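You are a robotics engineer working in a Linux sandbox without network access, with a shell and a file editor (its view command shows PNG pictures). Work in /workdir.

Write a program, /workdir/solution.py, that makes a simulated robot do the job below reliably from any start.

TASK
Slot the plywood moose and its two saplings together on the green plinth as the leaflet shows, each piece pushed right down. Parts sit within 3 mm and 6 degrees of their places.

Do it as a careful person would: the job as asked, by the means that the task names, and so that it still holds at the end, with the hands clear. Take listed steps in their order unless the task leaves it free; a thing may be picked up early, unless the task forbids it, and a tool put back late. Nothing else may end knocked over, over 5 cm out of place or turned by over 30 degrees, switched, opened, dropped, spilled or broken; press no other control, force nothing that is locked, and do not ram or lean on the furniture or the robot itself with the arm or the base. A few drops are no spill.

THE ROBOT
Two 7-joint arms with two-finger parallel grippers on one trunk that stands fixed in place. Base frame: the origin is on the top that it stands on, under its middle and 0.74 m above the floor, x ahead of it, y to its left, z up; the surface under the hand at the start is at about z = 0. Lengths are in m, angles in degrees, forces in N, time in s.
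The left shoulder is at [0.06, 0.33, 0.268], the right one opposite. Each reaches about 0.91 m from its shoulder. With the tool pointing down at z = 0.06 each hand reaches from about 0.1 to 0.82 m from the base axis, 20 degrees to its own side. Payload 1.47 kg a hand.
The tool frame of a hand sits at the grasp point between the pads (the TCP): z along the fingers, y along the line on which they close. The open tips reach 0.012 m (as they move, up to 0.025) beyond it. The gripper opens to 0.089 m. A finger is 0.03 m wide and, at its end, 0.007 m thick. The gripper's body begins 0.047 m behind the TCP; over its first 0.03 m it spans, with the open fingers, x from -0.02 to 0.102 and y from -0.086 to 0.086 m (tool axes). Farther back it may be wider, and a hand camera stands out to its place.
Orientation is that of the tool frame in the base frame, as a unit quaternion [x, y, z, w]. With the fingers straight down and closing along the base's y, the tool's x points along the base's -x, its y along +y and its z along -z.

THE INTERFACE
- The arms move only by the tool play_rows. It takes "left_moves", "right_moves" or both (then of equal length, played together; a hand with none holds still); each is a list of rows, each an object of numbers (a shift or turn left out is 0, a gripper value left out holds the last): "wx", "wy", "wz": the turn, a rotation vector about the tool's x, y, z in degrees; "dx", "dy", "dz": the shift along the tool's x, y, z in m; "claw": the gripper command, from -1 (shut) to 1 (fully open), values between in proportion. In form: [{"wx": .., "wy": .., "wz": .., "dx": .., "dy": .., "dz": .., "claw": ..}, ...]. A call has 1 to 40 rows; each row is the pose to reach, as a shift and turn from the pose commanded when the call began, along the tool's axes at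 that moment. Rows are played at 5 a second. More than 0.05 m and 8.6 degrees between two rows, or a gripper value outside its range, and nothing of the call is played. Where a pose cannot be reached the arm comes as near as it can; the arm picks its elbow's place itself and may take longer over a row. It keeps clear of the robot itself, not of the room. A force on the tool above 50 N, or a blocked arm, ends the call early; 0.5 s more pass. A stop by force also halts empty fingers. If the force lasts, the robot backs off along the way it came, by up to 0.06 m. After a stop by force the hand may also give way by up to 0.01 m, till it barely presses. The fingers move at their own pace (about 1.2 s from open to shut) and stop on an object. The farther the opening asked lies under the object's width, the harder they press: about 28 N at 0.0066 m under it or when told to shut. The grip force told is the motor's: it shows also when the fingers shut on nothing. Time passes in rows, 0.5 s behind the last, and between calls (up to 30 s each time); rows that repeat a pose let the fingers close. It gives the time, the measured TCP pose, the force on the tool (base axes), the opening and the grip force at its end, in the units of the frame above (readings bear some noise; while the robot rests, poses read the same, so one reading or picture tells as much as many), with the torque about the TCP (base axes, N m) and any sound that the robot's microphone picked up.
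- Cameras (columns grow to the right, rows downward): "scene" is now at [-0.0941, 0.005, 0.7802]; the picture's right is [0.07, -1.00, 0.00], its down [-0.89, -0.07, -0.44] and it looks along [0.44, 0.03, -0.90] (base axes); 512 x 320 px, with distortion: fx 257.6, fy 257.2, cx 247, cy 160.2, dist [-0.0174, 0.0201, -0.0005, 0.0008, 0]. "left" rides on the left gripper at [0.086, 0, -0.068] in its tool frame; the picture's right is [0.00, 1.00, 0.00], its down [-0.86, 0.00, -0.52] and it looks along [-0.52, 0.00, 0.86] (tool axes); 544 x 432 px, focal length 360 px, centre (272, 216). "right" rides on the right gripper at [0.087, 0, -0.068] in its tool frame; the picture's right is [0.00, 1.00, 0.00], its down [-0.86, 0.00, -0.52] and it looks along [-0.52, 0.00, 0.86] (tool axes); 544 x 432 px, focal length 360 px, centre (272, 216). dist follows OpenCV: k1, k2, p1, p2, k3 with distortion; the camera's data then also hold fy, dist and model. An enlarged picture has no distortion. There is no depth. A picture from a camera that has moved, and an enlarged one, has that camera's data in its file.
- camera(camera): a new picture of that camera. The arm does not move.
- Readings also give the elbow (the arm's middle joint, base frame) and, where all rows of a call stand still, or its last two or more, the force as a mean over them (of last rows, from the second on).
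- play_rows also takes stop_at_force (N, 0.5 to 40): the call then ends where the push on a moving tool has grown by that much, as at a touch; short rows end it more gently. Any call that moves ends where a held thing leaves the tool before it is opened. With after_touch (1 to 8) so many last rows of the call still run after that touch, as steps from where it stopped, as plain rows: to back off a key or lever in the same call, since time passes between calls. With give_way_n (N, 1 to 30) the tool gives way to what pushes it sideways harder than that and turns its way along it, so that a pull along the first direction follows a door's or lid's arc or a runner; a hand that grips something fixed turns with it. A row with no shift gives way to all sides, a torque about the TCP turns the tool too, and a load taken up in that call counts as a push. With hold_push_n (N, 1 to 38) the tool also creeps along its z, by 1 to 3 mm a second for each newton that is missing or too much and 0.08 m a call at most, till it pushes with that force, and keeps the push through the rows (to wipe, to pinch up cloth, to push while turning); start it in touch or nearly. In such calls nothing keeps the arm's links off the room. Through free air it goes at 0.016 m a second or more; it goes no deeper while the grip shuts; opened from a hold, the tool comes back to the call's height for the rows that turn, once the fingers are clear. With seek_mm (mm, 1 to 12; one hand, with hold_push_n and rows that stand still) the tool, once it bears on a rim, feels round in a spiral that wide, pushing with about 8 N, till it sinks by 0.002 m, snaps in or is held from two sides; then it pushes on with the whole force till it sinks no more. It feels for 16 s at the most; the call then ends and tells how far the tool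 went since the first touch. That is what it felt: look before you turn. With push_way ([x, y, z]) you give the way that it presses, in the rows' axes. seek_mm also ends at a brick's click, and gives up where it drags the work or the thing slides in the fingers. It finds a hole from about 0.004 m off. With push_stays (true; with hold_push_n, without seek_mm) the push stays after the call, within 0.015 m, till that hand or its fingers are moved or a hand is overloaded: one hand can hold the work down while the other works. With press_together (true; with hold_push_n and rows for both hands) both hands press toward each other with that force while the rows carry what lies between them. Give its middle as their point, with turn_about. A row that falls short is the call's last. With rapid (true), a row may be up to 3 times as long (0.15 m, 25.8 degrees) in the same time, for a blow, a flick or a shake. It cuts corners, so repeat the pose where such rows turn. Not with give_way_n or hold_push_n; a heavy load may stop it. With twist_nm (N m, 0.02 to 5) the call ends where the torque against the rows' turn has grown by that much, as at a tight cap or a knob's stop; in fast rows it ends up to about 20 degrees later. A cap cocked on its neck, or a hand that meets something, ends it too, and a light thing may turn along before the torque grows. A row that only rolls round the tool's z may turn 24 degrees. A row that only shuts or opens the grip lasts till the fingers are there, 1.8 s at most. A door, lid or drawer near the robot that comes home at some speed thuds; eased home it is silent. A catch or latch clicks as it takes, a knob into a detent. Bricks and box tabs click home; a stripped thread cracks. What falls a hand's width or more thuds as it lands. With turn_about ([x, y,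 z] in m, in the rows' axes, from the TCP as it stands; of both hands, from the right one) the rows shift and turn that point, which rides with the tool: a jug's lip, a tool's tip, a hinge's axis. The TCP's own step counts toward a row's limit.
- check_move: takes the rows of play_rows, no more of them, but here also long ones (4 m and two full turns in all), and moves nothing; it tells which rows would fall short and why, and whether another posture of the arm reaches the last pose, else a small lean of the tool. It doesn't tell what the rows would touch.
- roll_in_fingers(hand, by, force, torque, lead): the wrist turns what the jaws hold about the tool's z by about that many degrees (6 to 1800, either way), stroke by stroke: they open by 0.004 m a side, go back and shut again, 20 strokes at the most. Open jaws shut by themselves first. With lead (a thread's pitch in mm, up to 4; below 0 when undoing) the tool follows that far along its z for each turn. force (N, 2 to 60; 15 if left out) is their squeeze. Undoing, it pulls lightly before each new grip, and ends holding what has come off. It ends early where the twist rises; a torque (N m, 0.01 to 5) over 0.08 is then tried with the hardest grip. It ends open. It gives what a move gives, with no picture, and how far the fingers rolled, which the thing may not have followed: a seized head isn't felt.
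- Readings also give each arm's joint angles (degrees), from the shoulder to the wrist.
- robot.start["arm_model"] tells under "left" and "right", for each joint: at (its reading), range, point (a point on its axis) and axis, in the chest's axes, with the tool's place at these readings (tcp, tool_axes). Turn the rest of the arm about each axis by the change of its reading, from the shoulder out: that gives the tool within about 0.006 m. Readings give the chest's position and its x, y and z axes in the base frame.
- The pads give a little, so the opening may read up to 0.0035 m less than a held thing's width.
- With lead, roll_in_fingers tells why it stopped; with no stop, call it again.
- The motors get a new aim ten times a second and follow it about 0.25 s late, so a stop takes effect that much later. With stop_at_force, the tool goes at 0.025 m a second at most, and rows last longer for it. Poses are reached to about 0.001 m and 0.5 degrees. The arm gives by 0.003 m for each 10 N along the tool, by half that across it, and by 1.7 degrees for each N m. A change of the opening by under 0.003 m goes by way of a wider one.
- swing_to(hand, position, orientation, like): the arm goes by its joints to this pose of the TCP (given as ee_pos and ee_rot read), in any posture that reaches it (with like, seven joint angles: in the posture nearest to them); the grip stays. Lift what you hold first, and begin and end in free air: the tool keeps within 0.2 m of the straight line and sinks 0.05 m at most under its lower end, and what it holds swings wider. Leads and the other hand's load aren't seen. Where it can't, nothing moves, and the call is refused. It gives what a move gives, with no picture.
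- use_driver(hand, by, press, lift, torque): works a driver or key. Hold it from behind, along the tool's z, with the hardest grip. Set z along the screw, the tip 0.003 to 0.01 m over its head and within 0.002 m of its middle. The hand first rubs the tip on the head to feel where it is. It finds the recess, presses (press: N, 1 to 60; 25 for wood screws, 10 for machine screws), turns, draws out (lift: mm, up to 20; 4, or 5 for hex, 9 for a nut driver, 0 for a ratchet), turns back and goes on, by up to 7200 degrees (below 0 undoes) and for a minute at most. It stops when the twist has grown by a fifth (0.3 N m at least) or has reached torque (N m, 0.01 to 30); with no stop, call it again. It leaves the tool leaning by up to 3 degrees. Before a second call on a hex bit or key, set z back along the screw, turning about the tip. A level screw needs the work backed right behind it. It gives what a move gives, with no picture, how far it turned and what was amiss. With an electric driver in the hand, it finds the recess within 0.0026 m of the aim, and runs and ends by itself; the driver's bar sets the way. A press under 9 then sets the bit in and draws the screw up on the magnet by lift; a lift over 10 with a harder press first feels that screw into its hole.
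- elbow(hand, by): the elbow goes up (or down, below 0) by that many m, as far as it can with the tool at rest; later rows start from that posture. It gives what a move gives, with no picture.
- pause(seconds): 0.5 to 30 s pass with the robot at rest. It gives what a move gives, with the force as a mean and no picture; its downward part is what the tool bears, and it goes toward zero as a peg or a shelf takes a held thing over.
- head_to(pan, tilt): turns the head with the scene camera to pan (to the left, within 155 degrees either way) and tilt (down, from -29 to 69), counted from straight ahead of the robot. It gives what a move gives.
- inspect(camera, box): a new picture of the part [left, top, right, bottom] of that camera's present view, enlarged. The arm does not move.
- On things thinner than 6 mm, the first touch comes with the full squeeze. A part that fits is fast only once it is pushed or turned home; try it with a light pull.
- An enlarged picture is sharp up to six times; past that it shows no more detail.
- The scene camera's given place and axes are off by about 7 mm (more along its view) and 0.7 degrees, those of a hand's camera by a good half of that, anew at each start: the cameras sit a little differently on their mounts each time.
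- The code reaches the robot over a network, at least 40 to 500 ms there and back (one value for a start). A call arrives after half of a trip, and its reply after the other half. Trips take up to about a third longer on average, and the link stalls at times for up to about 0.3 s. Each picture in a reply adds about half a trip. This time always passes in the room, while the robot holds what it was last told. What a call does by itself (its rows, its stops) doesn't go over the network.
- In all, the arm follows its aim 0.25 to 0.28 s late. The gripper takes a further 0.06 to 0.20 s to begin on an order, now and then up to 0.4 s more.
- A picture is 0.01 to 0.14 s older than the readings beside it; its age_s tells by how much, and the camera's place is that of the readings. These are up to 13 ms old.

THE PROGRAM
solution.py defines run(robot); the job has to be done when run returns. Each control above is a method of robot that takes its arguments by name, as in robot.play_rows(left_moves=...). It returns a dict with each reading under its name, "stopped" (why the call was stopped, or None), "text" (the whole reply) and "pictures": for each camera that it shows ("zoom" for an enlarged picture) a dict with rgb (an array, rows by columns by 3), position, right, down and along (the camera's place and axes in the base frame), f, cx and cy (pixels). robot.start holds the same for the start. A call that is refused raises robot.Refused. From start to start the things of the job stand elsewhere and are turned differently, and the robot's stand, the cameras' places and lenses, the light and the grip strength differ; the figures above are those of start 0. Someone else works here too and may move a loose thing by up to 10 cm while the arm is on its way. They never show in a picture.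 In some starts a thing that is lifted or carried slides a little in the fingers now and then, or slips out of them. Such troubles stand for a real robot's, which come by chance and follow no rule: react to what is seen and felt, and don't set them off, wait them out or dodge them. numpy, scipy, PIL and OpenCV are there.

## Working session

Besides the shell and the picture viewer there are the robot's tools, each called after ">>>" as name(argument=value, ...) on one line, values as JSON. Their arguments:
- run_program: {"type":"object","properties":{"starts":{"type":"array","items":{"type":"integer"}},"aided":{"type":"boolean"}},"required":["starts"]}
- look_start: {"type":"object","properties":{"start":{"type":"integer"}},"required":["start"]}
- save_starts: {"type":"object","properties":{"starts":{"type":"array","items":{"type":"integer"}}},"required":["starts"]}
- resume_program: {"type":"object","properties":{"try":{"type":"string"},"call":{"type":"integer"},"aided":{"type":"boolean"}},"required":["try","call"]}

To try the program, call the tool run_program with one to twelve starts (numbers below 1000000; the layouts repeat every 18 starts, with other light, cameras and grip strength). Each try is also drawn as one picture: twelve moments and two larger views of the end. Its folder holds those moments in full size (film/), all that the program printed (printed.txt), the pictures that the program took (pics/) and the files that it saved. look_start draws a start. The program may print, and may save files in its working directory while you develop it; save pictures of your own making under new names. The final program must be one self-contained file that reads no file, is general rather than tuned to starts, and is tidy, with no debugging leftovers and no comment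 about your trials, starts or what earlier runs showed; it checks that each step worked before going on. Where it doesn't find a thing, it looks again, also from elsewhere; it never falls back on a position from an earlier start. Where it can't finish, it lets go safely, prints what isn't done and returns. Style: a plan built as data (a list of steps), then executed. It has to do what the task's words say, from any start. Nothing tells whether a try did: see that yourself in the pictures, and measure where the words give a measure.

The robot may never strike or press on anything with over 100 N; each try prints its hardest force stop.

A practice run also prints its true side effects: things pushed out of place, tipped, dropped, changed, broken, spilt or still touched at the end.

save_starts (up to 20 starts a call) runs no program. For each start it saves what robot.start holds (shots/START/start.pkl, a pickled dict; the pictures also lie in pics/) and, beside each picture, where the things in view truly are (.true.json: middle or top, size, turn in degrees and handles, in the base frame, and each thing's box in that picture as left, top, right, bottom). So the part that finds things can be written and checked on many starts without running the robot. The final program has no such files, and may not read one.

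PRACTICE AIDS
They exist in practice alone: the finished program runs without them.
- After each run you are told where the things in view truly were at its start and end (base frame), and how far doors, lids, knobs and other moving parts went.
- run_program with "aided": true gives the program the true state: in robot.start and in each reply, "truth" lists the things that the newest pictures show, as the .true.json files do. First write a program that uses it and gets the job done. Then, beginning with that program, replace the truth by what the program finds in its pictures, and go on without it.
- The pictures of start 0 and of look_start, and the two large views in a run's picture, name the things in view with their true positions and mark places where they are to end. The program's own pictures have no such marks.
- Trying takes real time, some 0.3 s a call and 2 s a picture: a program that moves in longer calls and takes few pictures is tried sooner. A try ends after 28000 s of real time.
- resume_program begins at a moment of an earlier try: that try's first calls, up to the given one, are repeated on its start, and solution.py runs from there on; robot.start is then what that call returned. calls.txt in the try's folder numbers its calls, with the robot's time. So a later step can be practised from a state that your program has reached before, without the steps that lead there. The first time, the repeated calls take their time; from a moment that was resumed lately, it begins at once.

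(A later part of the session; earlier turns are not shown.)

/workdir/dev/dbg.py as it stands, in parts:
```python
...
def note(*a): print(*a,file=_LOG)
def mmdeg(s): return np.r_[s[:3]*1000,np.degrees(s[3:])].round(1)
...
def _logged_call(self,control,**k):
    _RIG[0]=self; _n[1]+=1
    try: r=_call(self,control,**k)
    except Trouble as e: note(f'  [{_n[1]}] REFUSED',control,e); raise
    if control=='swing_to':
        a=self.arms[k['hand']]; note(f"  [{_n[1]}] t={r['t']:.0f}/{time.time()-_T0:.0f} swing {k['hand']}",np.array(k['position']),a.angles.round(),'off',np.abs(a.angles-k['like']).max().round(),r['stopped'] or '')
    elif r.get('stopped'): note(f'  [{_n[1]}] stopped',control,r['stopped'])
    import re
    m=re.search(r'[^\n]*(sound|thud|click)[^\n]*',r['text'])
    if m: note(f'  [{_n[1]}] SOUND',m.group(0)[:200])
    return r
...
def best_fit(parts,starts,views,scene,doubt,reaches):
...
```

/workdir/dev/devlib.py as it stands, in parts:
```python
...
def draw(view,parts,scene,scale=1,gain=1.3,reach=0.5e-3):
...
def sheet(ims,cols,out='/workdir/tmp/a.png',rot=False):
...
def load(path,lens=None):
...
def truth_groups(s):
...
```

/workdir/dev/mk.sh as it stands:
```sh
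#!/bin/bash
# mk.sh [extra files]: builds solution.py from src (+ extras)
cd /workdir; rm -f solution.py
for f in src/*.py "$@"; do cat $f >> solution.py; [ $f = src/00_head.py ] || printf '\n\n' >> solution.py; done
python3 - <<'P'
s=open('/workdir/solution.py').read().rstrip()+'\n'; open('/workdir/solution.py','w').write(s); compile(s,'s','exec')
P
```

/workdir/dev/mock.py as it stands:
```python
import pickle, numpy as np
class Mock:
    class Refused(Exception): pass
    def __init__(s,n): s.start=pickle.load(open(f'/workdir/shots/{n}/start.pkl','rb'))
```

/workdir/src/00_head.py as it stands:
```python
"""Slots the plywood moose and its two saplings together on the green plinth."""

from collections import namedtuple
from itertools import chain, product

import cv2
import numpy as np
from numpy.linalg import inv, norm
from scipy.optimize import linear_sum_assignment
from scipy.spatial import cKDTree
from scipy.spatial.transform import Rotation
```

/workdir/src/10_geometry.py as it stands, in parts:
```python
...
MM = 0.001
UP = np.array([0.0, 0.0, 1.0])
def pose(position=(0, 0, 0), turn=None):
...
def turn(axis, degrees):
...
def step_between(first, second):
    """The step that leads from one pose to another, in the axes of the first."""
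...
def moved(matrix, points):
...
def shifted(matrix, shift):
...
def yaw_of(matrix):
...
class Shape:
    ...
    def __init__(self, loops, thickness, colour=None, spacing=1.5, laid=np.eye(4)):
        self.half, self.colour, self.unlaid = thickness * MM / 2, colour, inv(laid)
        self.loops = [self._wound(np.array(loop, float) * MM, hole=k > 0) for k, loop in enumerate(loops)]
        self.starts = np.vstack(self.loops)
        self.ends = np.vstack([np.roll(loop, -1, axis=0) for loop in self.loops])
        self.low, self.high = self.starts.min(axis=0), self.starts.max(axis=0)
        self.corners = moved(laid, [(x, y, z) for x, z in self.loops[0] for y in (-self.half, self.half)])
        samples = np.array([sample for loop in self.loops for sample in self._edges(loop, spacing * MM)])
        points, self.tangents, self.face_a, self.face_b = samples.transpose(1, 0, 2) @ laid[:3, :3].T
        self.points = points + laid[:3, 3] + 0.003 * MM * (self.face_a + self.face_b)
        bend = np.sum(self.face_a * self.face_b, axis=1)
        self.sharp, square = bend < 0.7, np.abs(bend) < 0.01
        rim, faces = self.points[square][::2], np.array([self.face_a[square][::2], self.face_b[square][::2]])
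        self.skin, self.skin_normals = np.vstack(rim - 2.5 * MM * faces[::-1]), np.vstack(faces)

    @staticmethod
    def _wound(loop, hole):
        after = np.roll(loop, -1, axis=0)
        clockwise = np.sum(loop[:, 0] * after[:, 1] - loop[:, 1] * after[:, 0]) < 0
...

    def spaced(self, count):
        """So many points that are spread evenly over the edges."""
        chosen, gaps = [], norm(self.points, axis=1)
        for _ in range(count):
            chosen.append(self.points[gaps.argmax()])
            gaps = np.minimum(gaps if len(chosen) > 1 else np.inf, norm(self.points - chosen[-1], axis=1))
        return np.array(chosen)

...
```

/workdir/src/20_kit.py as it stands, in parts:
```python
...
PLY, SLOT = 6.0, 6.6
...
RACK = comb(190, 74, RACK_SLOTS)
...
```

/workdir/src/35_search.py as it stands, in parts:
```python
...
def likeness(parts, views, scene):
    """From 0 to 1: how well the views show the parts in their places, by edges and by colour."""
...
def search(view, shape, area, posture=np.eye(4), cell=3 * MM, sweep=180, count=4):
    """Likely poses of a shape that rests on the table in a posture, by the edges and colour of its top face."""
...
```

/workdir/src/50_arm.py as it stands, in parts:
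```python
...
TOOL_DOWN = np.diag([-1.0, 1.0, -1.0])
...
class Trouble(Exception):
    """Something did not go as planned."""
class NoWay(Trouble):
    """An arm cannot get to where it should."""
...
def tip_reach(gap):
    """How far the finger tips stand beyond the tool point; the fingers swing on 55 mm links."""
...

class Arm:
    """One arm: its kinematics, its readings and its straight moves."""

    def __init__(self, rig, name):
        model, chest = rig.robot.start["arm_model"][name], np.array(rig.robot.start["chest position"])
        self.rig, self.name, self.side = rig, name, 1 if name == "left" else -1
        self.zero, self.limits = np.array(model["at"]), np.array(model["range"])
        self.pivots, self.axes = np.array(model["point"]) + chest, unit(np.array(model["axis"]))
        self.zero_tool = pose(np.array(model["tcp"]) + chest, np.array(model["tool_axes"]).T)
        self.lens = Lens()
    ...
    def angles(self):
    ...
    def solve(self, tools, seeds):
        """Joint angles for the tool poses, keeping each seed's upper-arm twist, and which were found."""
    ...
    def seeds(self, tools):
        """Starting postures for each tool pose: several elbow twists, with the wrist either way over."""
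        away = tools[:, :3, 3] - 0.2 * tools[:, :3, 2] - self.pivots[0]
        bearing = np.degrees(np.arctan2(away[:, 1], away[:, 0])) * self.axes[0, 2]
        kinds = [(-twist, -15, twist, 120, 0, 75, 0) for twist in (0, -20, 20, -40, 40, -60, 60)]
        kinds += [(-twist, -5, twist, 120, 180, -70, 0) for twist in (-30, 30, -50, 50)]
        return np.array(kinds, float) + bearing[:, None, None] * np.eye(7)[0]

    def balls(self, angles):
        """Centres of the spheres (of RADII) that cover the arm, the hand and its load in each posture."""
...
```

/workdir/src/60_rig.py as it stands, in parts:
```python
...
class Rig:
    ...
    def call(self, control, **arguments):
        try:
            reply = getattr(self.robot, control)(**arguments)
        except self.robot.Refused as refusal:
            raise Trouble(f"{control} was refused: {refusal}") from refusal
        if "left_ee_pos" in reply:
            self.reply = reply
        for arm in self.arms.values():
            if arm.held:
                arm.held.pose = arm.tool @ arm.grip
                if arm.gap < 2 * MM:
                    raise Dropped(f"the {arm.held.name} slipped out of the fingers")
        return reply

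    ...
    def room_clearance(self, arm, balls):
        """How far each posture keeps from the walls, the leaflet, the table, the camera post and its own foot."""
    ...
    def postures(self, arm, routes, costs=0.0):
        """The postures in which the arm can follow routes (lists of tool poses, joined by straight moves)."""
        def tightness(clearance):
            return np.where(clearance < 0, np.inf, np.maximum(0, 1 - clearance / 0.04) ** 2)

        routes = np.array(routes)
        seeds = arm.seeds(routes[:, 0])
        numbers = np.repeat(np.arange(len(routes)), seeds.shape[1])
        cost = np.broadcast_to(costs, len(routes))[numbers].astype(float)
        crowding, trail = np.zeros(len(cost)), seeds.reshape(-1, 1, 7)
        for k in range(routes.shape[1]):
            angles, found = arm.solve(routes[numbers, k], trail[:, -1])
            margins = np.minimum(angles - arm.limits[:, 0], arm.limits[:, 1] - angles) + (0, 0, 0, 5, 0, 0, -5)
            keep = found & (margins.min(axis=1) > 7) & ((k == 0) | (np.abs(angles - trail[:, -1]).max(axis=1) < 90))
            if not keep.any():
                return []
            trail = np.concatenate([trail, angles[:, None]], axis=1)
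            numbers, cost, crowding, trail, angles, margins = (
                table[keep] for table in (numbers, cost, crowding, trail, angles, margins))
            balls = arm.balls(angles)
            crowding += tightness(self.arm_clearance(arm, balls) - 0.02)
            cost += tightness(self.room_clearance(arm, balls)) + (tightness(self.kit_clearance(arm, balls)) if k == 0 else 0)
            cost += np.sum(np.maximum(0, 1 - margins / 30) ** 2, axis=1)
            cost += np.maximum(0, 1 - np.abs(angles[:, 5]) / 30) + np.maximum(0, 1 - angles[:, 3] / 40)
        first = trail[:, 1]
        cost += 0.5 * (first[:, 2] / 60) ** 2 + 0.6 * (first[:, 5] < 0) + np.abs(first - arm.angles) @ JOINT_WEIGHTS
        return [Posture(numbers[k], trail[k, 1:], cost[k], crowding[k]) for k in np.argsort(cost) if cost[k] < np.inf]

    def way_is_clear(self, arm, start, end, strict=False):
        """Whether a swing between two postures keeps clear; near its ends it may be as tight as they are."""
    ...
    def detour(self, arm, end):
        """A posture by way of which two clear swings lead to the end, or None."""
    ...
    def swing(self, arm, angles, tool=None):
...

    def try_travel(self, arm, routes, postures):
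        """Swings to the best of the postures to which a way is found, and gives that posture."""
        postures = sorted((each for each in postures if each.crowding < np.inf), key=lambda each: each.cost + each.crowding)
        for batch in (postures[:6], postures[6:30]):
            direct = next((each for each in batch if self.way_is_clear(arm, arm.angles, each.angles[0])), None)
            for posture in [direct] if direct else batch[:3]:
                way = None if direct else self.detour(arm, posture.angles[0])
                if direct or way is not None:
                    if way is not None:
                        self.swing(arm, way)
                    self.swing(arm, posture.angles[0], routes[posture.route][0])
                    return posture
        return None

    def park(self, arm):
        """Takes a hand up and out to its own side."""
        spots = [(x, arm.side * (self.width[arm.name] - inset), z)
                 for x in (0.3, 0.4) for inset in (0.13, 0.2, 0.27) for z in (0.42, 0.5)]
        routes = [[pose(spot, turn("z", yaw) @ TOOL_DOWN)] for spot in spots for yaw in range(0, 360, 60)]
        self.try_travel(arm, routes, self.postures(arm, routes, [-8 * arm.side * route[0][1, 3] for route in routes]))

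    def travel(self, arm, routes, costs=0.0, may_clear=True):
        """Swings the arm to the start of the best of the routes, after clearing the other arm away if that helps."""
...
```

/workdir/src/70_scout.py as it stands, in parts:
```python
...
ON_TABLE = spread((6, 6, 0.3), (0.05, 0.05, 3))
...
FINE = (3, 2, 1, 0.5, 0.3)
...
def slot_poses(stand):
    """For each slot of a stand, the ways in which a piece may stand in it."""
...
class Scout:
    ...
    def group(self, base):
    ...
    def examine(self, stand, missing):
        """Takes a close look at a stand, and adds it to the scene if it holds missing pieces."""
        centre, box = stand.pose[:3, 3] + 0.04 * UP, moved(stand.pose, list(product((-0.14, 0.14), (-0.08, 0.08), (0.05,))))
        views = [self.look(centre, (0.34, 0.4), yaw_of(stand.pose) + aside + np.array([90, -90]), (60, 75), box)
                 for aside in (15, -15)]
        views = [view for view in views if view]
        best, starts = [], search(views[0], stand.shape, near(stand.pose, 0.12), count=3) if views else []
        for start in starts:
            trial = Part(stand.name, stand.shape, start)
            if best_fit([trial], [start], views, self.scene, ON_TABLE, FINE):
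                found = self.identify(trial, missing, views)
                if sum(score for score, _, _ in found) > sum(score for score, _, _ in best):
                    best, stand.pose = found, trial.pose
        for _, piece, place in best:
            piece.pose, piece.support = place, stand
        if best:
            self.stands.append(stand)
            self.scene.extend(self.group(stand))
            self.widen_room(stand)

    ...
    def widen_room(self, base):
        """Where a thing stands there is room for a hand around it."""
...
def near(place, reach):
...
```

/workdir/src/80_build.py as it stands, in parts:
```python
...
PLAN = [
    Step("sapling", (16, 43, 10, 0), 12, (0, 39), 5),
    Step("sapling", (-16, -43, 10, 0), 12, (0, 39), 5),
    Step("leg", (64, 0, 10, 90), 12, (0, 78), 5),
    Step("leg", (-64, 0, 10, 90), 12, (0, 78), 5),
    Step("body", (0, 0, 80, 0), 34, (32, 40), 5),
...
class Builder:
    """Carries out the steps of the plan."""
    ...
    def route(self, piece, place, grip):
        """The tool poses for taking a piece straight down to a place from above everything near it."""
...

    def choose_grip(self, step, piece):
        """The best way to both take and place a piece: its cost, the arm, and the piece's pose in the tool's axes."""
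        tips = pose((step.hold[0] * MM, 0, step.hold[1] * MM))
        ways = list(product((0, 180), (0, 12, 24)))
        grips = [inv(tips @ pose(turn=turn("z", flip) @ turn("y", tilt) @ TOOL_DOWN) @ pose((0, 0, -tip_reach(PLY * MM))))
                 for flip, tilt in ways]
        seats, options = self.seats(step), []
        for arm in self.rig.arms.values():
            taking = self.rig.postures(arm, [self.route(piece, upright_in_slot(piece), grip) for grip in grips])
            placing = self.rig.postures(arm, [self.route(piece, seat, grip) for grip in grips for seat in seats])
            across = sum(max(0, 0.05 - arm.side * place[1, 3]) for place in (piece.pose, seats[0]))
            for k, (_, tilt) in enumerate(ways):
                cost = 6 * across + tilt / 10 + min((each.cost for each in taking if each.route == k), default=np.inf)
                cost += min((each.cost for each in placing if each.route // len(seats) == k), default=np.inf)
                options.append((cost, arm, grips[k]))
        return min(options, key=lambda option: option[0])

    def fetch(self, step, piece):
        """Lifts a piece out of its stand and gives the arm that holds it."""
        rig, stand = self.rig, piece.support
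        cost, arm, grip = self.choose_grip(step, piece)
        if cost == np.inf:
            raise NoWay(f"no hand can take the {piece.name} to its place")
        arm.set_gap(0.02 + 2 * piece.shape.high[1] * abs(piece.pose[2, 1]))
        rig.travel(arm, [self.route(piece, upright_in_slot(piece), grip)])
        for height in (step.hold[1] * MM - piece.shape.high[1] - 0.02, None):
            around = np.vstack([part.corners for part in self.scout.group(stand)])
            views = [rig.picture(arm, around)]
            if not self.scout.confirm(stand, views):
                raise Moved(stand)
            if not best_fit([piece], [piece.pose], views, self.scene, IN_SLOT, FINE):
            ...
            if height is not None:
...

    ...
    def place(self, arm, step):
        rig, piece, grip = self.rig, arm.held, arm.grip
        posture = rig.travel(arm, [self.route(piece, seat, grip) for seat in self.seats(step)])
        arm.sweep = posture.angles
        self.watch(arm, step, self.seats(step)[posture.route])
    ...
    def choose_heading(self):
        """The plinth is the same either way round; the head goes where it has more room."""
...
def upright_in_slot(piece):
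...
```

View /workdir/runs/012_start0/film.png

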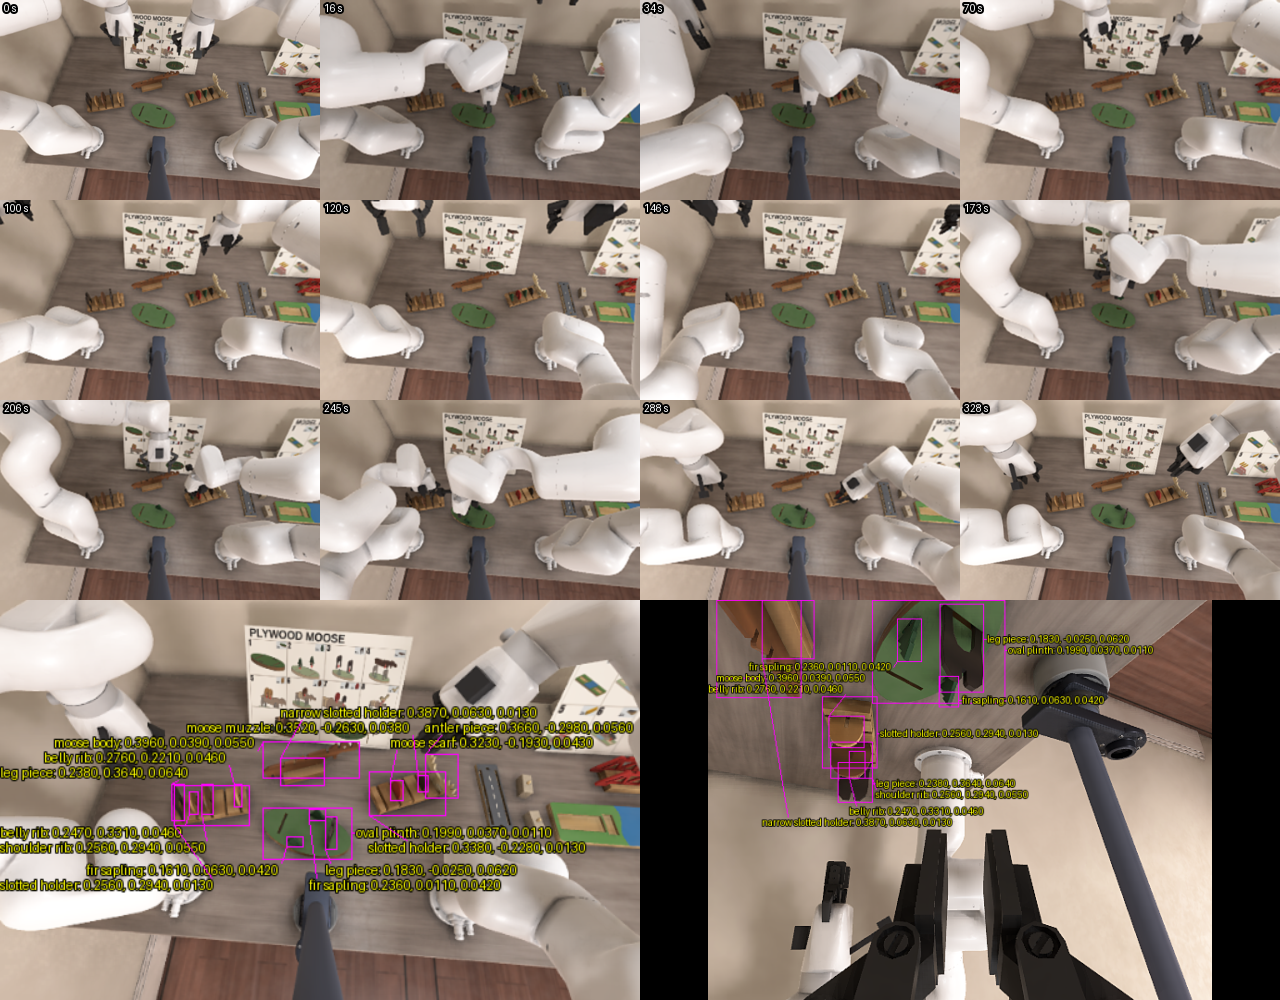

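```bash
cd /workdir; sed -i '/kinds += \[(-twist, -5, twist, 120, 180, -70, 0)/d' src/50_arm.py; sed -i 's/several elbow twists, with the wrist either way over\./several twists of the upper arm./' src/50_arm.py; python3 dev/feas.py
```

```text
0  -105 r00: 2.0 r00: 2.1 r24: 6.7 l00: 2.1 l00: 1.6 r00: 4.0 l00: 1.6 l00: 1.8 r00: 2.1 r00: 3.4 r00: 2.7 2.2s
1   -92 r00: 1.7 r00: 2.2 l12: 4.2 l12: 2.4 l00: 1.5 l24: 5.1 l12: 2.6 l12: 3.0 r00: 1.5 r00: 2.3 r00: 2.2 2.5s
2     9 r00: 2.4 r00: 2.2 l00: 1.3 l12: 3.2 l00: 2.6 l00: 1.7 l12: 2.9 l00: 1.5 l00: 2.3 l00: 2.7 l00: 3.0 2.4s
3  -131 r00: 1.7 r00: 2.4 l12: 4.7 r00: 3.5 r00: 2.4 r00: 3.9 r00: 2.9 r00: 3.4 r00: 2.2 l00: 4.5 r00: 2.5 2.5s
4    85 r00: 2.8 r00: 2.0 l00: 2.9 l00: 2.5 r00: 1.8 l00: 2.9 l00: 1.9 l00: 2.3 r00: 1.7 r00: 1.9 r00: 1.6 2.5s
5   -68 l00: 3.1 r00: 3.0 l00: 2.1 r00: 4.0 l00: 1.9 l12: 3.1 r00: 3.3 r00: 3.7 l00: 3.8 r00: 2.7 r00: 2.5 2.5s
6    13 r00: 2.3 r00: 2.1 l00: 1.7 r00: 3.9 l00: 2.0 l00: 2.3 r00: 3.7 l12: 3.9 r00: 2.3 l00: 2.8 l00: 2.9 2.4s
7   -70 l00: 1.6 r00: 3.4 l00: 1.2 l12: 3.9 l00: 2.0 l00: 1.4 l12: 4.1 l00: 1.4 l00: 1.2 l00: 2.0 l00: 2.4 2.6s
8   -94 r00: 2.2 r00: 2.6 l00: 1.7 l00: 1.2 l00: 1.6 l00: 1.4 l00: 1.2 l00: 1.6 r00: 2.0 r00: 2.6 r00: 2.4 2.5s
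9   -91 r00: 1.1 r00: 1.2 l00: 3.0 l00: 1.5 r00: 2.2 l00: 2.1 l00: 1.7 l00: 2.2 r00: 1.1 r00: 1.2 r00: 1.2 2.4s
10   -52 r00: 2.5 r00: 2.3 l00: 1.5 l00: 1.5 l00: 1.9 l00: 1.4 l00: 1.2 l00: 1.1 r00: 1.9 r00: 2.0 r00: 1.7 2.5s
11   -92 l00: 1.8 l00: 3.2 l00: 1.1 l00: 1.9 l00: 2.0 l00: 1.4 l00: 1.6 l00: 1.4 l00: 1.9 r00: 2.6 l00: 2.8 2.9s
12   -54 r00: 2.1 r00: 2.4 l00: 1.5 l00: 1.6 l00: 1.7 l00: 1.4 l00: 1.0 l00: 1.1 r00: 1.8 r00: 2.6 l00: 3.4 2.5s
13  -117 r00: 1.6 r00: 2.0 r00: 4.0 l00: 2.4 r00: 2.1 r00: 3.9 l00: 2.2 r00: 3.4 r00: 1.4 r00: 1.8 r00: 1.8 2.6s
14   -74 r00: 1.6 r00: 2.2 l00: 1.4 l00: 1.0 l00: 1.8 l00: 0.9 l00: 1.4 l00: 1.3 r00: 1.9 r00: 2.1 r00: 1.9 2.5s
15  -104 r00: 1.8 r00: 2.1 l00: 2.4 l00: 2.1 l00: 2.4 l00: 2.0 l00: 2.4 l00: 2.5 r00: 2.0 r00: 2.1 r00: 1.8 2.5s
16   -29 r00: 1.5 r00: 1.3 l00: 1.7 l00: 2.2 r00: 2.2 l00: 1.8 l00: 1.9 l00: 1.7 r00: 1.2 r00: 1.5 r00: 1.8 2.5s
17   -24 r00: 2.0 r00: 2.1 l00: 2.3 l00: 2.5 l00: 2.1 l00: 2.6 l00: 1.8 l00: 2.0 r00: 1.6 r00: 1.9 r00: 2.3 2.3s
```

```bash
cd /workdir; cat > dev/setup.py <<'P'
import sys,time; sys.path.insert(0,'/workdir/dev')
from devlib import *
from mock import Mock
def setup(s,robot=None):
    b=Builder(robot or Mock(s)); G=truth_groups(s)
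    b.plinth.pose=G['plinth'][0].pose; b.scene.append(b.plinth)
    for k in ('rackL','rackR','holder'):
        st=G[k][0]; b.scout.stands.append(st)
        for q in G[k][1:]:
            p=next(p for p in b.pieces if p.name==q.name and not p.support); p.pose,p.support=q.pose,st
        b.scene.extend(b.scout.group(st)); b.scout.widen_room(st)
    return b
P
cat > tmp/t1.py <<'P'
import sys; sys.path.insert(0,'dev')
from setup import *
for s,k in ((0,2),(1,5),(3,2)):
    b=setup(s); b.choose_heading(); step,piece=PLAN[k],b.pieces[k]; arm=b.rig.arms['left']
    print(s,piece.pose[:3,3],b.rig.width)
    tips = pose((step.hold[0] * MM, 0, step.hold[1] * MM))
    ways = list(product((0, 180), (0, 12, 24)))
    grips = [inv(tips @ pose(turn=turn("z", flip) @ turn("y", tilt) @ TOOL_DOWN) @ pose((0, 0, -tip_reach(PLY * MM)))) for flip, tilt in ways]
    for w,g in zip(ways,grips):
        r=np.array(b.route(piece, upright_in_slot(piece), g))
        seeds=arm.seeds(r[:1])[0]
        a,f=arm.solve(np.repeat(r[:1],len(seeds),0),seeds); a2,f2=arm.solve(np.repeat(r[1:],len(seeds),0),a)
        P=b.rig.postures(arm,[r])
        print(w,[round(p.cost,1) for p in P[:3]])
        for i in range(3): print('   ',a[i].round(),f[i],a2[i].round(),f2[i],b.rig.room_clearance(arm,arm.balls(np.array([a[i],a2[i]]))))
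P
python3 tmp/t1.py
```

```text
0 [0.236 0.368 0.012] {'left': np.float64(0.534), 'right': np.float64(0.47000000000000003)}
(0, 0) []
    [ -12.  -65.    0.  159.   -0.   86. -177.] True [ -12.  -62.    0.  180.   -0.   63. -177.] True [0.033 0.023]
    [  20.  -70.  -20.  158.  -19.   91. -152.] True [   3.  -65.  -20.  179.  -20.   65. -163.] True [-0.024  0.023]
    [-45. -70.  20. 158.  19.  91. 158.] True [-27. -65.  20. 179.  20.  65. 168.] True [0.033 0.023]
(0, 12) []
    [ -13.  -50.    0.  151.    0.   90. -178.] True [ -13.  -41.    0.  170.    1.   64. -178.] True [0.06  0.042]
    [  15.  -53.  -20.  151.  -12.   93. -160.] True [   5.  -44.  -20.  169.  -13.   65. -166.] True [0.009 0.042]
    [-41. -53.  20. 151.  13.  93. 164.] True [-31. -43.  20. 169.  14.  65. 170.] True [0.06  0.042]
(0, 24) []
    [ -13.  -36.    0.  144.    1.   96. -178.] True [ -13.  -25.    0.  160.    1.   69. -179.] True [0.045 0.046]
    [  12.  -38.  -20.  144.   -7.   96. -166.] True [   6.  -26.  -20.  160.   -7.   70. -171.] True [0.028 0.034]
    [-38. -38.  20. 144.   8.  97. 169.] True [-33. -26.  20. 160.   9.  70. 174.] True [0.065 0.058]
(180, 0) []
    [-12. -65.   0. 159.  -0.  86.   3.] True [-12. -62.   0. 180.  -0.  63.   3.] True [0.074 0.074]
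    [ 20. -70. -20. 158. -19.  91.  28.] True [  3. -65. -20. 179. -20.  65.  17.] True [-0.024  0.044]
    [-45. -70.  20. 158.  19.  91. -22.] True [-27. -65.  20. 179.  20.  65. -12.] True [0.044 0.081]
(180, 12) []
    [-11. -82.   0. 166.  -1.  84.   4.] True [-11. -97.   0. 191.  -1.  74.   4.] True [0.077 0.044]
    [ 32. -90. -20. 164. -29.  96.  40.] True [ -2. -98. -20. 190. -23.  77.  16.] True [-0.079  0.044]
    [-53. -89.  20. 164.  27.  94. -32.] True [-19. -98.  20. 190.  21.  77.  -8.] True [-0.     0.044]
(180, 24) []
    [  -8. -103.    0.  173.   -3.   85.    7.] True [  -5. -172.    0.  200.   -3.  129.    8.] False [ 0.049 -0.05 ]
    [  20. -101.  -20.  172.  -31.   87.   34.] False [ -26. -183.  -20.  203.   -4.  138.    6.] False [-0.036 -0.062]
    [ -72. -114.   20.  170.   42.  107.  -46.] False [-100. -190.   20.  197.   85.  161.  -21.] False [-0.052 -0.064]
1 [0.208 0.383 0.012] {'left': np.float64(0.587), 'right': np.float64(0.4702)}
(0, 0) []
    [-20. -72.   0. 164.  -0.  88. 179.] True [-20. -73.   0. 186.  -0.  67. 179.] True [ 0.003 -0.004]
    [  13.  -78.  -20.  163.  -20.   94. -154.] True [  -9.  -74.  -20.  186.  -21.   69. -168.] True [ 0.003 -0.004]
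    [-53. -78.  20. 163.  20.  94. 152.] True [-31. -74.  20. 186.  21.  69. 166.] True [ 0.003 -0.004]
(0, 12) []
    [-20. -56.   0. 157.  -0.  90. 179.] True [-20. -46.   0. 176.  -0.  62. 179.] True [0.029 0.02 ]
    [   8.  -60.  -20.  157.  -13.   93. -161.] True [  -4.  -48.  -20.  175.  -16.   64. -168.] True [0.029 0.02 ]
    [-47. -60.  20. 157.  13.  93. 160.] True [-36. -48.  20. 175.  15.  64. 167.] True [0.029 0.02 ]
(0, 24) [np.float64(2.3)]
    [-19. -41.   0. 150.  -0.  94. 180.] True [-19. -27.   0. 166.  -0.  66. 180.] True [0.056 0.045]
    [   5.  -43.  -20.  150.   -9.   95. -167.] True [  -1.  -29.  -20.  165.   -9.   66. -172.] True [0.056 0.045]
    [-44. -43.  20. 150.   8.  95. 166.] True [-38. -29.  20. 165.   9.  66. 171.] True [0.056 0.045]
(180, 0) []
    [-20. -72.   0. 164.  -0.  88.  -1.] True [-20. -73.   0. 186.  -0.  67.  -1.] True [0.074 0.058]
    [ 13. -78. -20. 163. -20.  94.  26.] True [ -9. -74. -20. 185. -21.  69.  12.] True [0.05  0.058]
    [-53. -78.  20. 163.  20.  94. -28.] True [-31. -74.  20. 185.  21.  69. -14.] True [0.006 0.058]
(180, 12) []
    [-20. -92.   0. 171.   0.  89.  -1.] True [ -20. -139.    0.  199.    0.  108.   -1.] True [0.047 0.018]
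    [  29. -101.  -20.  168.  -30.  103.   41.] True [ -23. -139.  -20.  199.  -16.  109.    3.] True [-0.02   0.018]
    [ -70. -101.   20.  168.   30.  103.  -44.] True [ -18. -139.   20.  199.   17.  109.   -6.] True [-0.054  0.018]
(180, 24) []
    [ -22. -116.    0.  177.    1.   94.   -2.] True [ -20. -242.    0.  204.   -1.  194.   -2.] False [ 0.019 -0.037]
    [  -3. -114.  -20.  178.  -24.   90.   19.] False [ -92. -198.  -20.  203.   52.  147.   -3.] False [ 0.039 -0.061]
    [ -40. -114.   20.  178.   26.   91.  -23.] False [  44. -200.   20.  203.  -45.  148.   -2.] False [ 0.041 -0.063]
3 [0.219 0.338 0.012] {'left': np.float64(0.503), 'right': np.float64(0.5255321569426152)}
(0, 0) []
    [ -3. -70.   0. 160.   0.  90. 167.] True [ -3. -73.   0. 183.   0.  70. 167.] True [0.019 0.007]
    [  33.  -76.  -20.  159.  -20.   96. -164.] True [  11.  -75.  -20.  182.  -20.   73. -178.] True [-0.104 -0.017]
    [-39. -76.  20. 159.  20.  96. 138.] True [-17. -75.  20. 182.  20.  73. 152.] True [0.019 0.007]
(0, 12) [np.float64(2.2)]
    [  0. -55.   0. 154.  -2.  93. 170.] True [  0. -49.   0. 173.  -2.  67. 171.] True [0.045 0.024]
    [  30.  -59.  -20.  153.  -15.   97. -169.] True [  18.  -51.  -20.  173.  -17.   70. -176.] True [-0.073 -0.025]
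    [-29. -59.  20. 153.  11.  95. 150.] True [-17. -51.  20. 173.  13.  69. 158.] True [0.045 0.024]
(0, 24) [np.float64(1.9)]
    [  2. -41.   0. 147.  -3.  97. 173.] True [  2. -31.   0. 164.  -3.  71. 174.] True [0.042 0.045]
    [  28.  -44.  -20.  147.  -11.  100. -173.] True [  21.  -32.  -20.  164.  -13.   72. -177.] True [-0.043 -0.008]
    [-23. -44.  20. 147.   5.  98. 158.] True [-17. -32.  20. 164.   6.  71. 165.] True [0.07  0.047]
(180, 0) []
    [ -3. -70.   0. 160.   0.  90. -13.] True [ -3. -73.   0. 183.   0.  70. -13.] True [0.059 0.058]
    [ 33. -76. -20. 159. -20.  96.  16.] True [ 11. -75. -20. 182. -20.  73.   2.] True [-0.104 -0.017]
    [-39. -76.  20. 159.  20.  96. -42.] True [-17. -75.  20. 182.  20.  73. -28.] True [0.053 0.058]
(180, 12) []
    [-10. -88.   0. 167.   4.  90. -20.] True [ -10. -114.    0.  193.    4.   91.  -20.] True [0.058 0.026]
    [ 43. -97. -20. 164. -27. 101.  26.] True [  -3. -115.  -20.  192.  -17.   92.   -8.] True [-0.147  0.026]
    [ -74. -100.   20.  162.   35.  113.  -72.] True [ -18. -115.   20.  192.   25.   94.  -31.] True [-0.058  0.026]
(180, 24) []
    [ -30. -106.    0.  172.   15.   95.  -36.] True [-104. -174.    0.  196.   62.  156.  -56.] False [ 0.031 -0.053]
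    [  38. -119.  -20.  171.  -32.  102.   23.] False [  53. -206.  -20.  199.  -66.  167.   -5.] False [-0.13  -0.052]
    [ -57. -103.   20.  171.   40.  100.  -62.] False [ -70. -182.   20.  200.   60.  154.  -43.] False [-0.019 -0.062]
```

```bash
cd /workdir; cat > tmp/t2.py <<'P'
import sys; sys.path.insert(0,'dev')
from setup import *
vs=[load(f'runs/012_start0/v0{k}.pkl') for k in (15,16)]
for v in vs: v.lens.cast=v.d['cast']
G=truth_groups(0); st=G['rackL'][0]; T=st.pose.copy()
for s in search(vs[0],RACK,near(T,0.12),count=5): print(mmdeg(step_between(T,s)))
for dx in (0,-.038,.038):
    st.pose=T@pose((dx,0,0)); print(dx,best_fit([st],[st.pose],vs,[],ON_TABLE,FINE),likeness([st],vs,[]),mmdeg(step_between(T,st.pose)))
G=truth_groups(0)
print(best_fit(G['rackL'],[T],vs,[],ON_TABLE,FINE))
sheet([draw(v,G['rackL'],[]) for v in vs],2)
P
python3 tmp/t2.py
```

```text
[  0.     0.     0.     0.     0.   179.35]
[-38.45   7.2    0.     0.     0.   179.35]
[ 37.88   2.27   0.     0.     0.   179.35]
[-75.55   7.82   0.     0.     0.   179.35]
[  -0.36   21.84    0.     -0.     -0.   -178.04]
0 0.40419658128517894 0.40419658128517894 [ 0.26  0.07  0.36 -0.   -0.01  0.35]
-0.038 0.2631000238728492 0.2631000238728492 [-37.76  -0.24   0.21  -0.    -0.01   0.34]
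0.038 0.0 0.21354466497434205 [38.  0.  0. -0. -0.  0.]
0.6079282431523544
```

View /workdir/tmp/a.png

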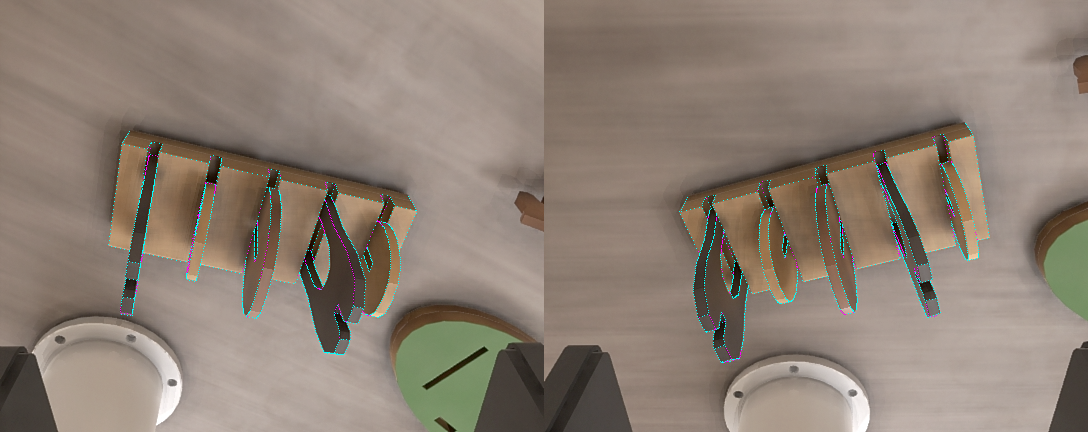

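```bash
cd /workdir; python3 - <<'P'
s=open('src/10_geometry.py').read()
s=s.replace('''        self.skin, self.skin_normals = np.vstack(rim - 2.5 * MM * faces[::-1]), np.vstack(faces)
''','''        self.skin, self.skin_normals = np.vstack(rim - 2.5 * MM * faces[::-1]), np.vstack(faces)
        self.rim = np.vstack([np.linspace(start, end, int(norm(end - start) / (2.5 * MM)) + 1, endpoint=False)
                              for start, end in zip(self.starts, self.ends)])
        self.cloud = moved(laid, self._surface(4 * MM))
''')
s=s.replace('''    def spaced(self, count):''','''    def _surface(self, spacing):
        """Points all over the prism's walls and faces."""
        outline = (self.loops[0] / MM).astype(np.float32)
        grid = product(*(np.arange(low, high, spacing) for low, high in zip(self.low, self.high)))
        levels = np.linspace(-self.half, self.half, int(2 * self.half / spacing) + 2)
        return [(x, y, z) for x, z in self.rim for y in levels] + [
            (x, y, z) for x, z in grid if cv2.pointPolygonTest(outline, (x / MM, z / MM), False) > 0 for y in levels[[0, -1]]]

    def spaced(self, count):''')
open('src/10_geometry.py','w').write(s)

s=open('src/50_arm.py').read()
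s=s.replace('''class Arm:
''','''def hand_clearance(tool, gap, points, between=False):
    """How far the hand keeps from points, and from the table; between also counts the space between its fingers."""
    x, y, z = np.abs(moved(inv(tool), points) - (0, 0, 1)).T * [[1], [1], [-1]] + [[0], [0], [1]]
    return 0


class Arm:
''') if False else s
s=s.replace('''class Arm:
''','''def hand_clearance(tool, gap, points, held=()):
    """How far a hand keeps from the table and from points; those of the held piece may lie between its fingers."""
    x, y, z = moved(inv(tool), np.vstack([-UP, points, *held])).T
    inner, tip = np.abs(y) - gap / 2, tip_reach(gap)
    finger = np.maximum.reduce([np.abs(x) - 0.015, inner - 0.007 - 0.45 * np.clip(tip - z, 0, 0.06), z - tip])
    finger[len(points) + 1:] = np.maximum(finger, -inner)[len(points) + 1:]
    palm = np.maximum.reduce([np.abs(x) - np.clip(-0.5 * z, 0.02, 0.038), inner - 0.045, z + 0.047])
    camera = np.maximum.reduce([np.abs(x - 0.051) - 0.051, np.abs(y) - 0.03, z + 0.047])
    corners = [(side * across, sign * along, height) for side in (1, -1) for sign in (1, -1) for across, along, height in (
        (0.015, gap / 2 + 0.007, tip), (0.024, gap / 2 + 0.045, -0.047), (0.038, gap / 2 + 0.045, -0.076))]
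    lowest = moved(tool, corners + [(0.102, 0.03, -0.047), (0.102, -0.03, -0.047)])[:, 2].min()
    return min(finger.min(), palm.min(), camera.min(), lowest)


class Arm:
''')
open('src/50_arm.py','w').write(s)

s=open('src/60_rig.py').read()
s=s.replace('''            raise Trouble(f"{control} was refused: {refusal}") from refusal''','''            raise NoWay(f"{control} was refused: {refusal}") from refusal''')
s=s.replace(" + 0.6 * (first[:, 5] < 0)","")
old=s[s.index('    def try_travel'):s.index('    def park')]
new='''    def ways(self, arm, postures):
        """Postures to which a clear way leads, the best first, each with the posture to go by, if any."""
        postures = sorted((each for each in postures if each.crowding < np.inf), key=lambda each: each.cost + each.crowding)
        for batch in (postures[:6], postures[6:30]):
            yield from ((each, None) for each in batch if self.way_is_clear(arm, arm.angles, each.angles[0]))
            detours = ((each, self.detour(arm, each.angles[0])) for each in batch[:3])
            yield from ((each, way) for each, way in detours if way is not None)

    def try_travel(self, arm, routes, postures):
        """Swings to the best of the postures to which a way is found, and gives that posture."""
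        for posture, way in self.ways(arm, postures):
            try:
                if way is not None:
                    self.swing(arm, way)
                self.swing(arm, posture.angles[0], routes[posture.route][0])
            except NoWay:
                continue
            return posture
        return None

'''
s=s.replace(old,new)
open('src/60_rig.py','w').write(s)

s=open('src/70_scout.py').read()
s=s.replace('''            if best_fit([trial], [start], views, self.scene, ON_TABLE, FINE):
                found''','''            across = [start @ pose((0, y * MM, 0)) for y in (0, 6, -6, 13, -13, 20, -20)]
            if len(best) < len(slot_poses(trial)) and best_fit([trial], across, views, self.scene, ON_TABLE, (4,) + FINE):
                found''')
open('src/70_scout.py','w').write(s)

s=open('src/80_build.py').read()
old=s[s.index('    def choose_grip'):s.index('    def fetch')]
new='''    def obstacles(self, piece, place):
        """Points on everything but the piece that is within a hand's reach of a place."""
        points = np.vstack([moved(part.pose, part.shape.cloud) for part in self.scene if part is not piece])
        return points[norm(points[:, :2] - place[:2, 3], axis=1) < 0.2]

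    def has_room(self, piece, place, grip, gap):
        """Whether a hand with this grip and opening can come straight down to the piece at a place."""
        points = self.obstacles(piece, place)
        return all(hand_clearance(shifted(place, rise * MM * UP) @ inv(grip), gap, points) > 0.5 * MM for rise in (0, 15, 40))

    def choose_grip(self, step, piece):
        """The best way to both take and place a piece: its cost, the arm, and the piece's pose in the tool's axes."""
        tips = pose((step.hold[0] * MM, 0, step.hold[1] * MM))
        ways = list(product((0, 180), (0, 12, -12, 24, -24)))
        grips = [inv(tips @ pose(turn=turn("z", flip) @ turn("y", tilt) @ TOOL_DOWN) @ pose((0, 0, -tip_reach(PLY * MM))))
                 for flip, tilt in ways]
        seats, options = self.seats(step), [(np.inf, None, None)]
        roomy = [self.has_room(piece, upright_in_slot(piece), grip, 0.02) for grip in grips]
        fitting = [0 if self.has_room(piece, seat, grip, 0.014) else np.inf for grip in grips for seat in seats]
        for arm in self.rig.arms.values():
            taking = self.rig.postures(arm, [self.route(piece, upright_in_slot(piece), grip) for grip in grips])
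            placing = self.rig.postures(arm, [self.route(piece, seat, grip) for grip in grips for seat in seats], fitting)
            across = sum(max(0, 0.05 - arm.side * place[1, 3]) for place in (piece.pose, seats[0]))
            for k, (_, tilt) in enumerate(ways):
                cost = 6 * across + abs(tilt) / 10 + (tilt < 0) / 2 + min((each.cost for each in taking if each.route == k), default=np.inf)
                cost += min((each.cost for each in placing if each.route // len(seats) == k), default=np.inf)
                options.append((cost if roomy[k] else np.inf, arm, grips[k]))
        return min(options, key=lambda option: option[0])

'''
s=s.replace(old,new)
s=s.replace('''        posture = rig.travel(arm, [self.route(piece, seat, grip) for seat in self.seats(step)])
''','''        posture = rig.travel(arm, [self.route(piece, seat, grip) for seat in self.seats(step)],
                             [0 if self.has_room(piece, seat, grip, 0.014) else np.inf for seat in self.seats(step)])
''')
open('src/80_build.py','w').write(s)
P
cat > dev/feas.py <<'P'
import sys; sys.path.insert(0,'dev')
from setup import *
for s in range(18):
    t=time.time(); b=setup(s)
    b.choose_heading(); out=[]
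    for step,p in zip(PLAN,b.pieces):
        c,arm,g=b.choose_grip(step,p); out.append(f"{arm.name[0]}{np.degrees(np.arcsin(g[0,2])):+03.0f}:{c:4.1f}" if arm else 'XXX')
        p.pose=b.seats(step)[0]; p.support=b.plinth
    print(s,f'{yaw_of(b.plinth.pose):5.0f}',' '.join(out),f'{time.time()-t:.1f}s')
P
python3 dev/feas.py
```

```text
0  -105 r+00: 2.0 r+00: 2.1 l-12: 3.7 l+00: 2.1 l+00: 1.6 l-12: 3.2 l+00: 1.6 l+00: 1.8 r+00: 2.1 r+00: 3.4 r+00: 2.7 3.9s
1   -92 r+00: 1.7 r+00: 2.2 l-12: 3.4 l+12: 2.4 l+00: 1.5 l-12: 3.2 l+12: 2.6 l+12: 3.0 r+00: 1.5 r+00: 2.3 r+00: 2.2 5.1s
2     9 r-00: 2.4 r-00: 2.2 l-00: 1.3 l+12: 3.2 l+00: 2.6 l-00: 1.7 l+12: 2.9 l-00: 1.5 l+00: 2.3 l+00: 2.7 l+00: 3.0 5.2s
3  -131 r-00: 1.7 r+00: 2.4 l-12: 3.8 l-12: 3.4 r-00: 2.4 l-12: 3.7 r-00: 2.9 r-00: 3.4 r+00: 2.2 l-00: 4.5 r+00: 2.5 6.5s
4    85 r+00: 2.8 r+00: 2.0 l+00: 2.9 l-00: 2.5 r+00: 1.8 l+00: 2.9 l-00: 1.9 l-00: 2.3 r+00: 1.7 r+00: 1.9 r+00: 1.6 6.4s
5   -68 l-00: 3.1 r+00: 3.0 l+00: 2.1 l-12: 3.2 l+00: 1.9 l+12: 3.1 r-00: 3.3 l-12: 3.6 l-00: 3.8 r+00: 2.7 r+00: 2.5 6.8s
6    13 r-00: 2.3 r-00: 2.1 l+00: 1.7 l-12: 3.5 l+00: 2.0 l+00: 2.3 r-00: 3.7 l-12: 3.3 r-00: 2.3 l-00: 2.8 l-00: 2.9 6.6s
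7   -70 l+00: 1.6 r-00: 3.4 l-00: 1.2 l-12: 3.4 l-00: 2.0 l-00: 1.4 l-12: 3.8 l-00: 1.4 l+00: 1.2 l-00: 2.0 l-00: 2.4 6.9s
8   -94 r+00: 2.2 r+00: 2.6 l+00: 1.7 l+00: 1.2 l+00: 1.6 l+00: 1.4 l+00: 1.2 l+00: 1.6 r+00: 2.0 r+00: 2.6 r+00: 2.4 7.0s
9   -91 r+00: 1.1 r+00: 1.2 l-00: 3.0 l-00: 1.5 r+00: 2.2 l-00: 2.1 l-00: 1.7 l-00: 2.2 r+00: 1.1 r+00: 1.2 r+00: 1.2 6.6s
10   -52 r+00: 2.5 r+00: 2.3 l+00: 1.5 l+00: 1.5 l+00: 1.9 l+00: 1.4 l+00: 1.2 l+00: 1.1 r+00: 1.9 r+00: 2.0 r+00: 1.7 6.2s
11   -92 l+00: 1.8 l+00: 3.2 l-00: 1.1 l+00: 1.9 l-00: 2.0 l-00: 1.4 l+00: 1.6 l-00: 1.4 l+00: 1.9 r+00: 2.6 l+00: 2.8 4.4s
12   -54 r-00: 2.1 r-00: 2.4 l+00: 1.5 l-00: 1.6 l+00: 1.7 l+00: 1.4 l-00: 1.0 l-00: 1.1 r-00: 1.8 r+00: 2.6 l-00: 3.4 5.9s
13  -117 r+00: 1.6 r+00: 2.0 r+00: 4.0 l+00: 2.4 r+00: 2.1 r+00: 3.9 l-00: 2.2 r+00: 3.4 r+00: 1.4 r+00: 1.8 r+00: 1.8 4.9s
14   -74 r-00: 1.6 r-00: 2.2 l+00: 1.4 l+00: 1.0 l+00: 1.8 l+00: 0.9 l+00: 1.4 l+00: 1.3 r-00: 1.9 r+00: 2.1 r+00: 1.9 5.0s
15  -104 r+00: 1.8 r+00: 2.1 l+00: 2.4 l+00: 2.1 l+00: 2.4 l+00: 2.0 l+00: 2.4 l+00: 2.5 r+00: 2.0 r-00: 2.1 r-00: 1.8 4.5s
16   -29 r-00: 1.5 r-00: 1.3 l+00: 1.7 l+00: 2.2 r-00: 2.2 l+00: 1.8 l+00: 1.9 l+00: 1.7 r-00: 1.2 r-00: 1.5 r+00: 1.8 5.9s
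17   -24 r+00: 2.0 r+00: 2.1 l+00: 2.3 l+00: 2.5 l+00: 2.1 l+00: 2.6 l-00: 1.8 l+00: 2.0 r+00: 1.6 r+00: 1.9 r+00: 2.3 5.0s
```

```bash
cd /workdir; python3 - <<'P'
s=open('dev/dbg.py').read()
s=s.replace("""    elif r.get('stopped'): note(f'  [{_n[1]}] stopped',control,r['stopped'])
""","""    elif r.get('stopped') and 'as much as was asked' not in r['stopped'] and 'it sank' not in r['stopped']: note(f'  [{_n[1]}] stopped',control,r['stopped'])
    if control=='play_rows':
        for a in self.arms.values():
            if abs(a.angles[2]-was[a.name][2])>8: note(f'  [{_n[1]}] ELBOW',a.name,was[a.name].round(),a.angles.round())
""").replace("    _RIG[0]=self; _n[1]+=1\n","    _RIG[0]=self; _n[1]+=1; was={n:a.angles for n,a in self.arms.items()}\n")
open('dev/dbg.py','w').write(s)
P
dev/mk.sh dev/dbg.py
```

```text
(no output)
```

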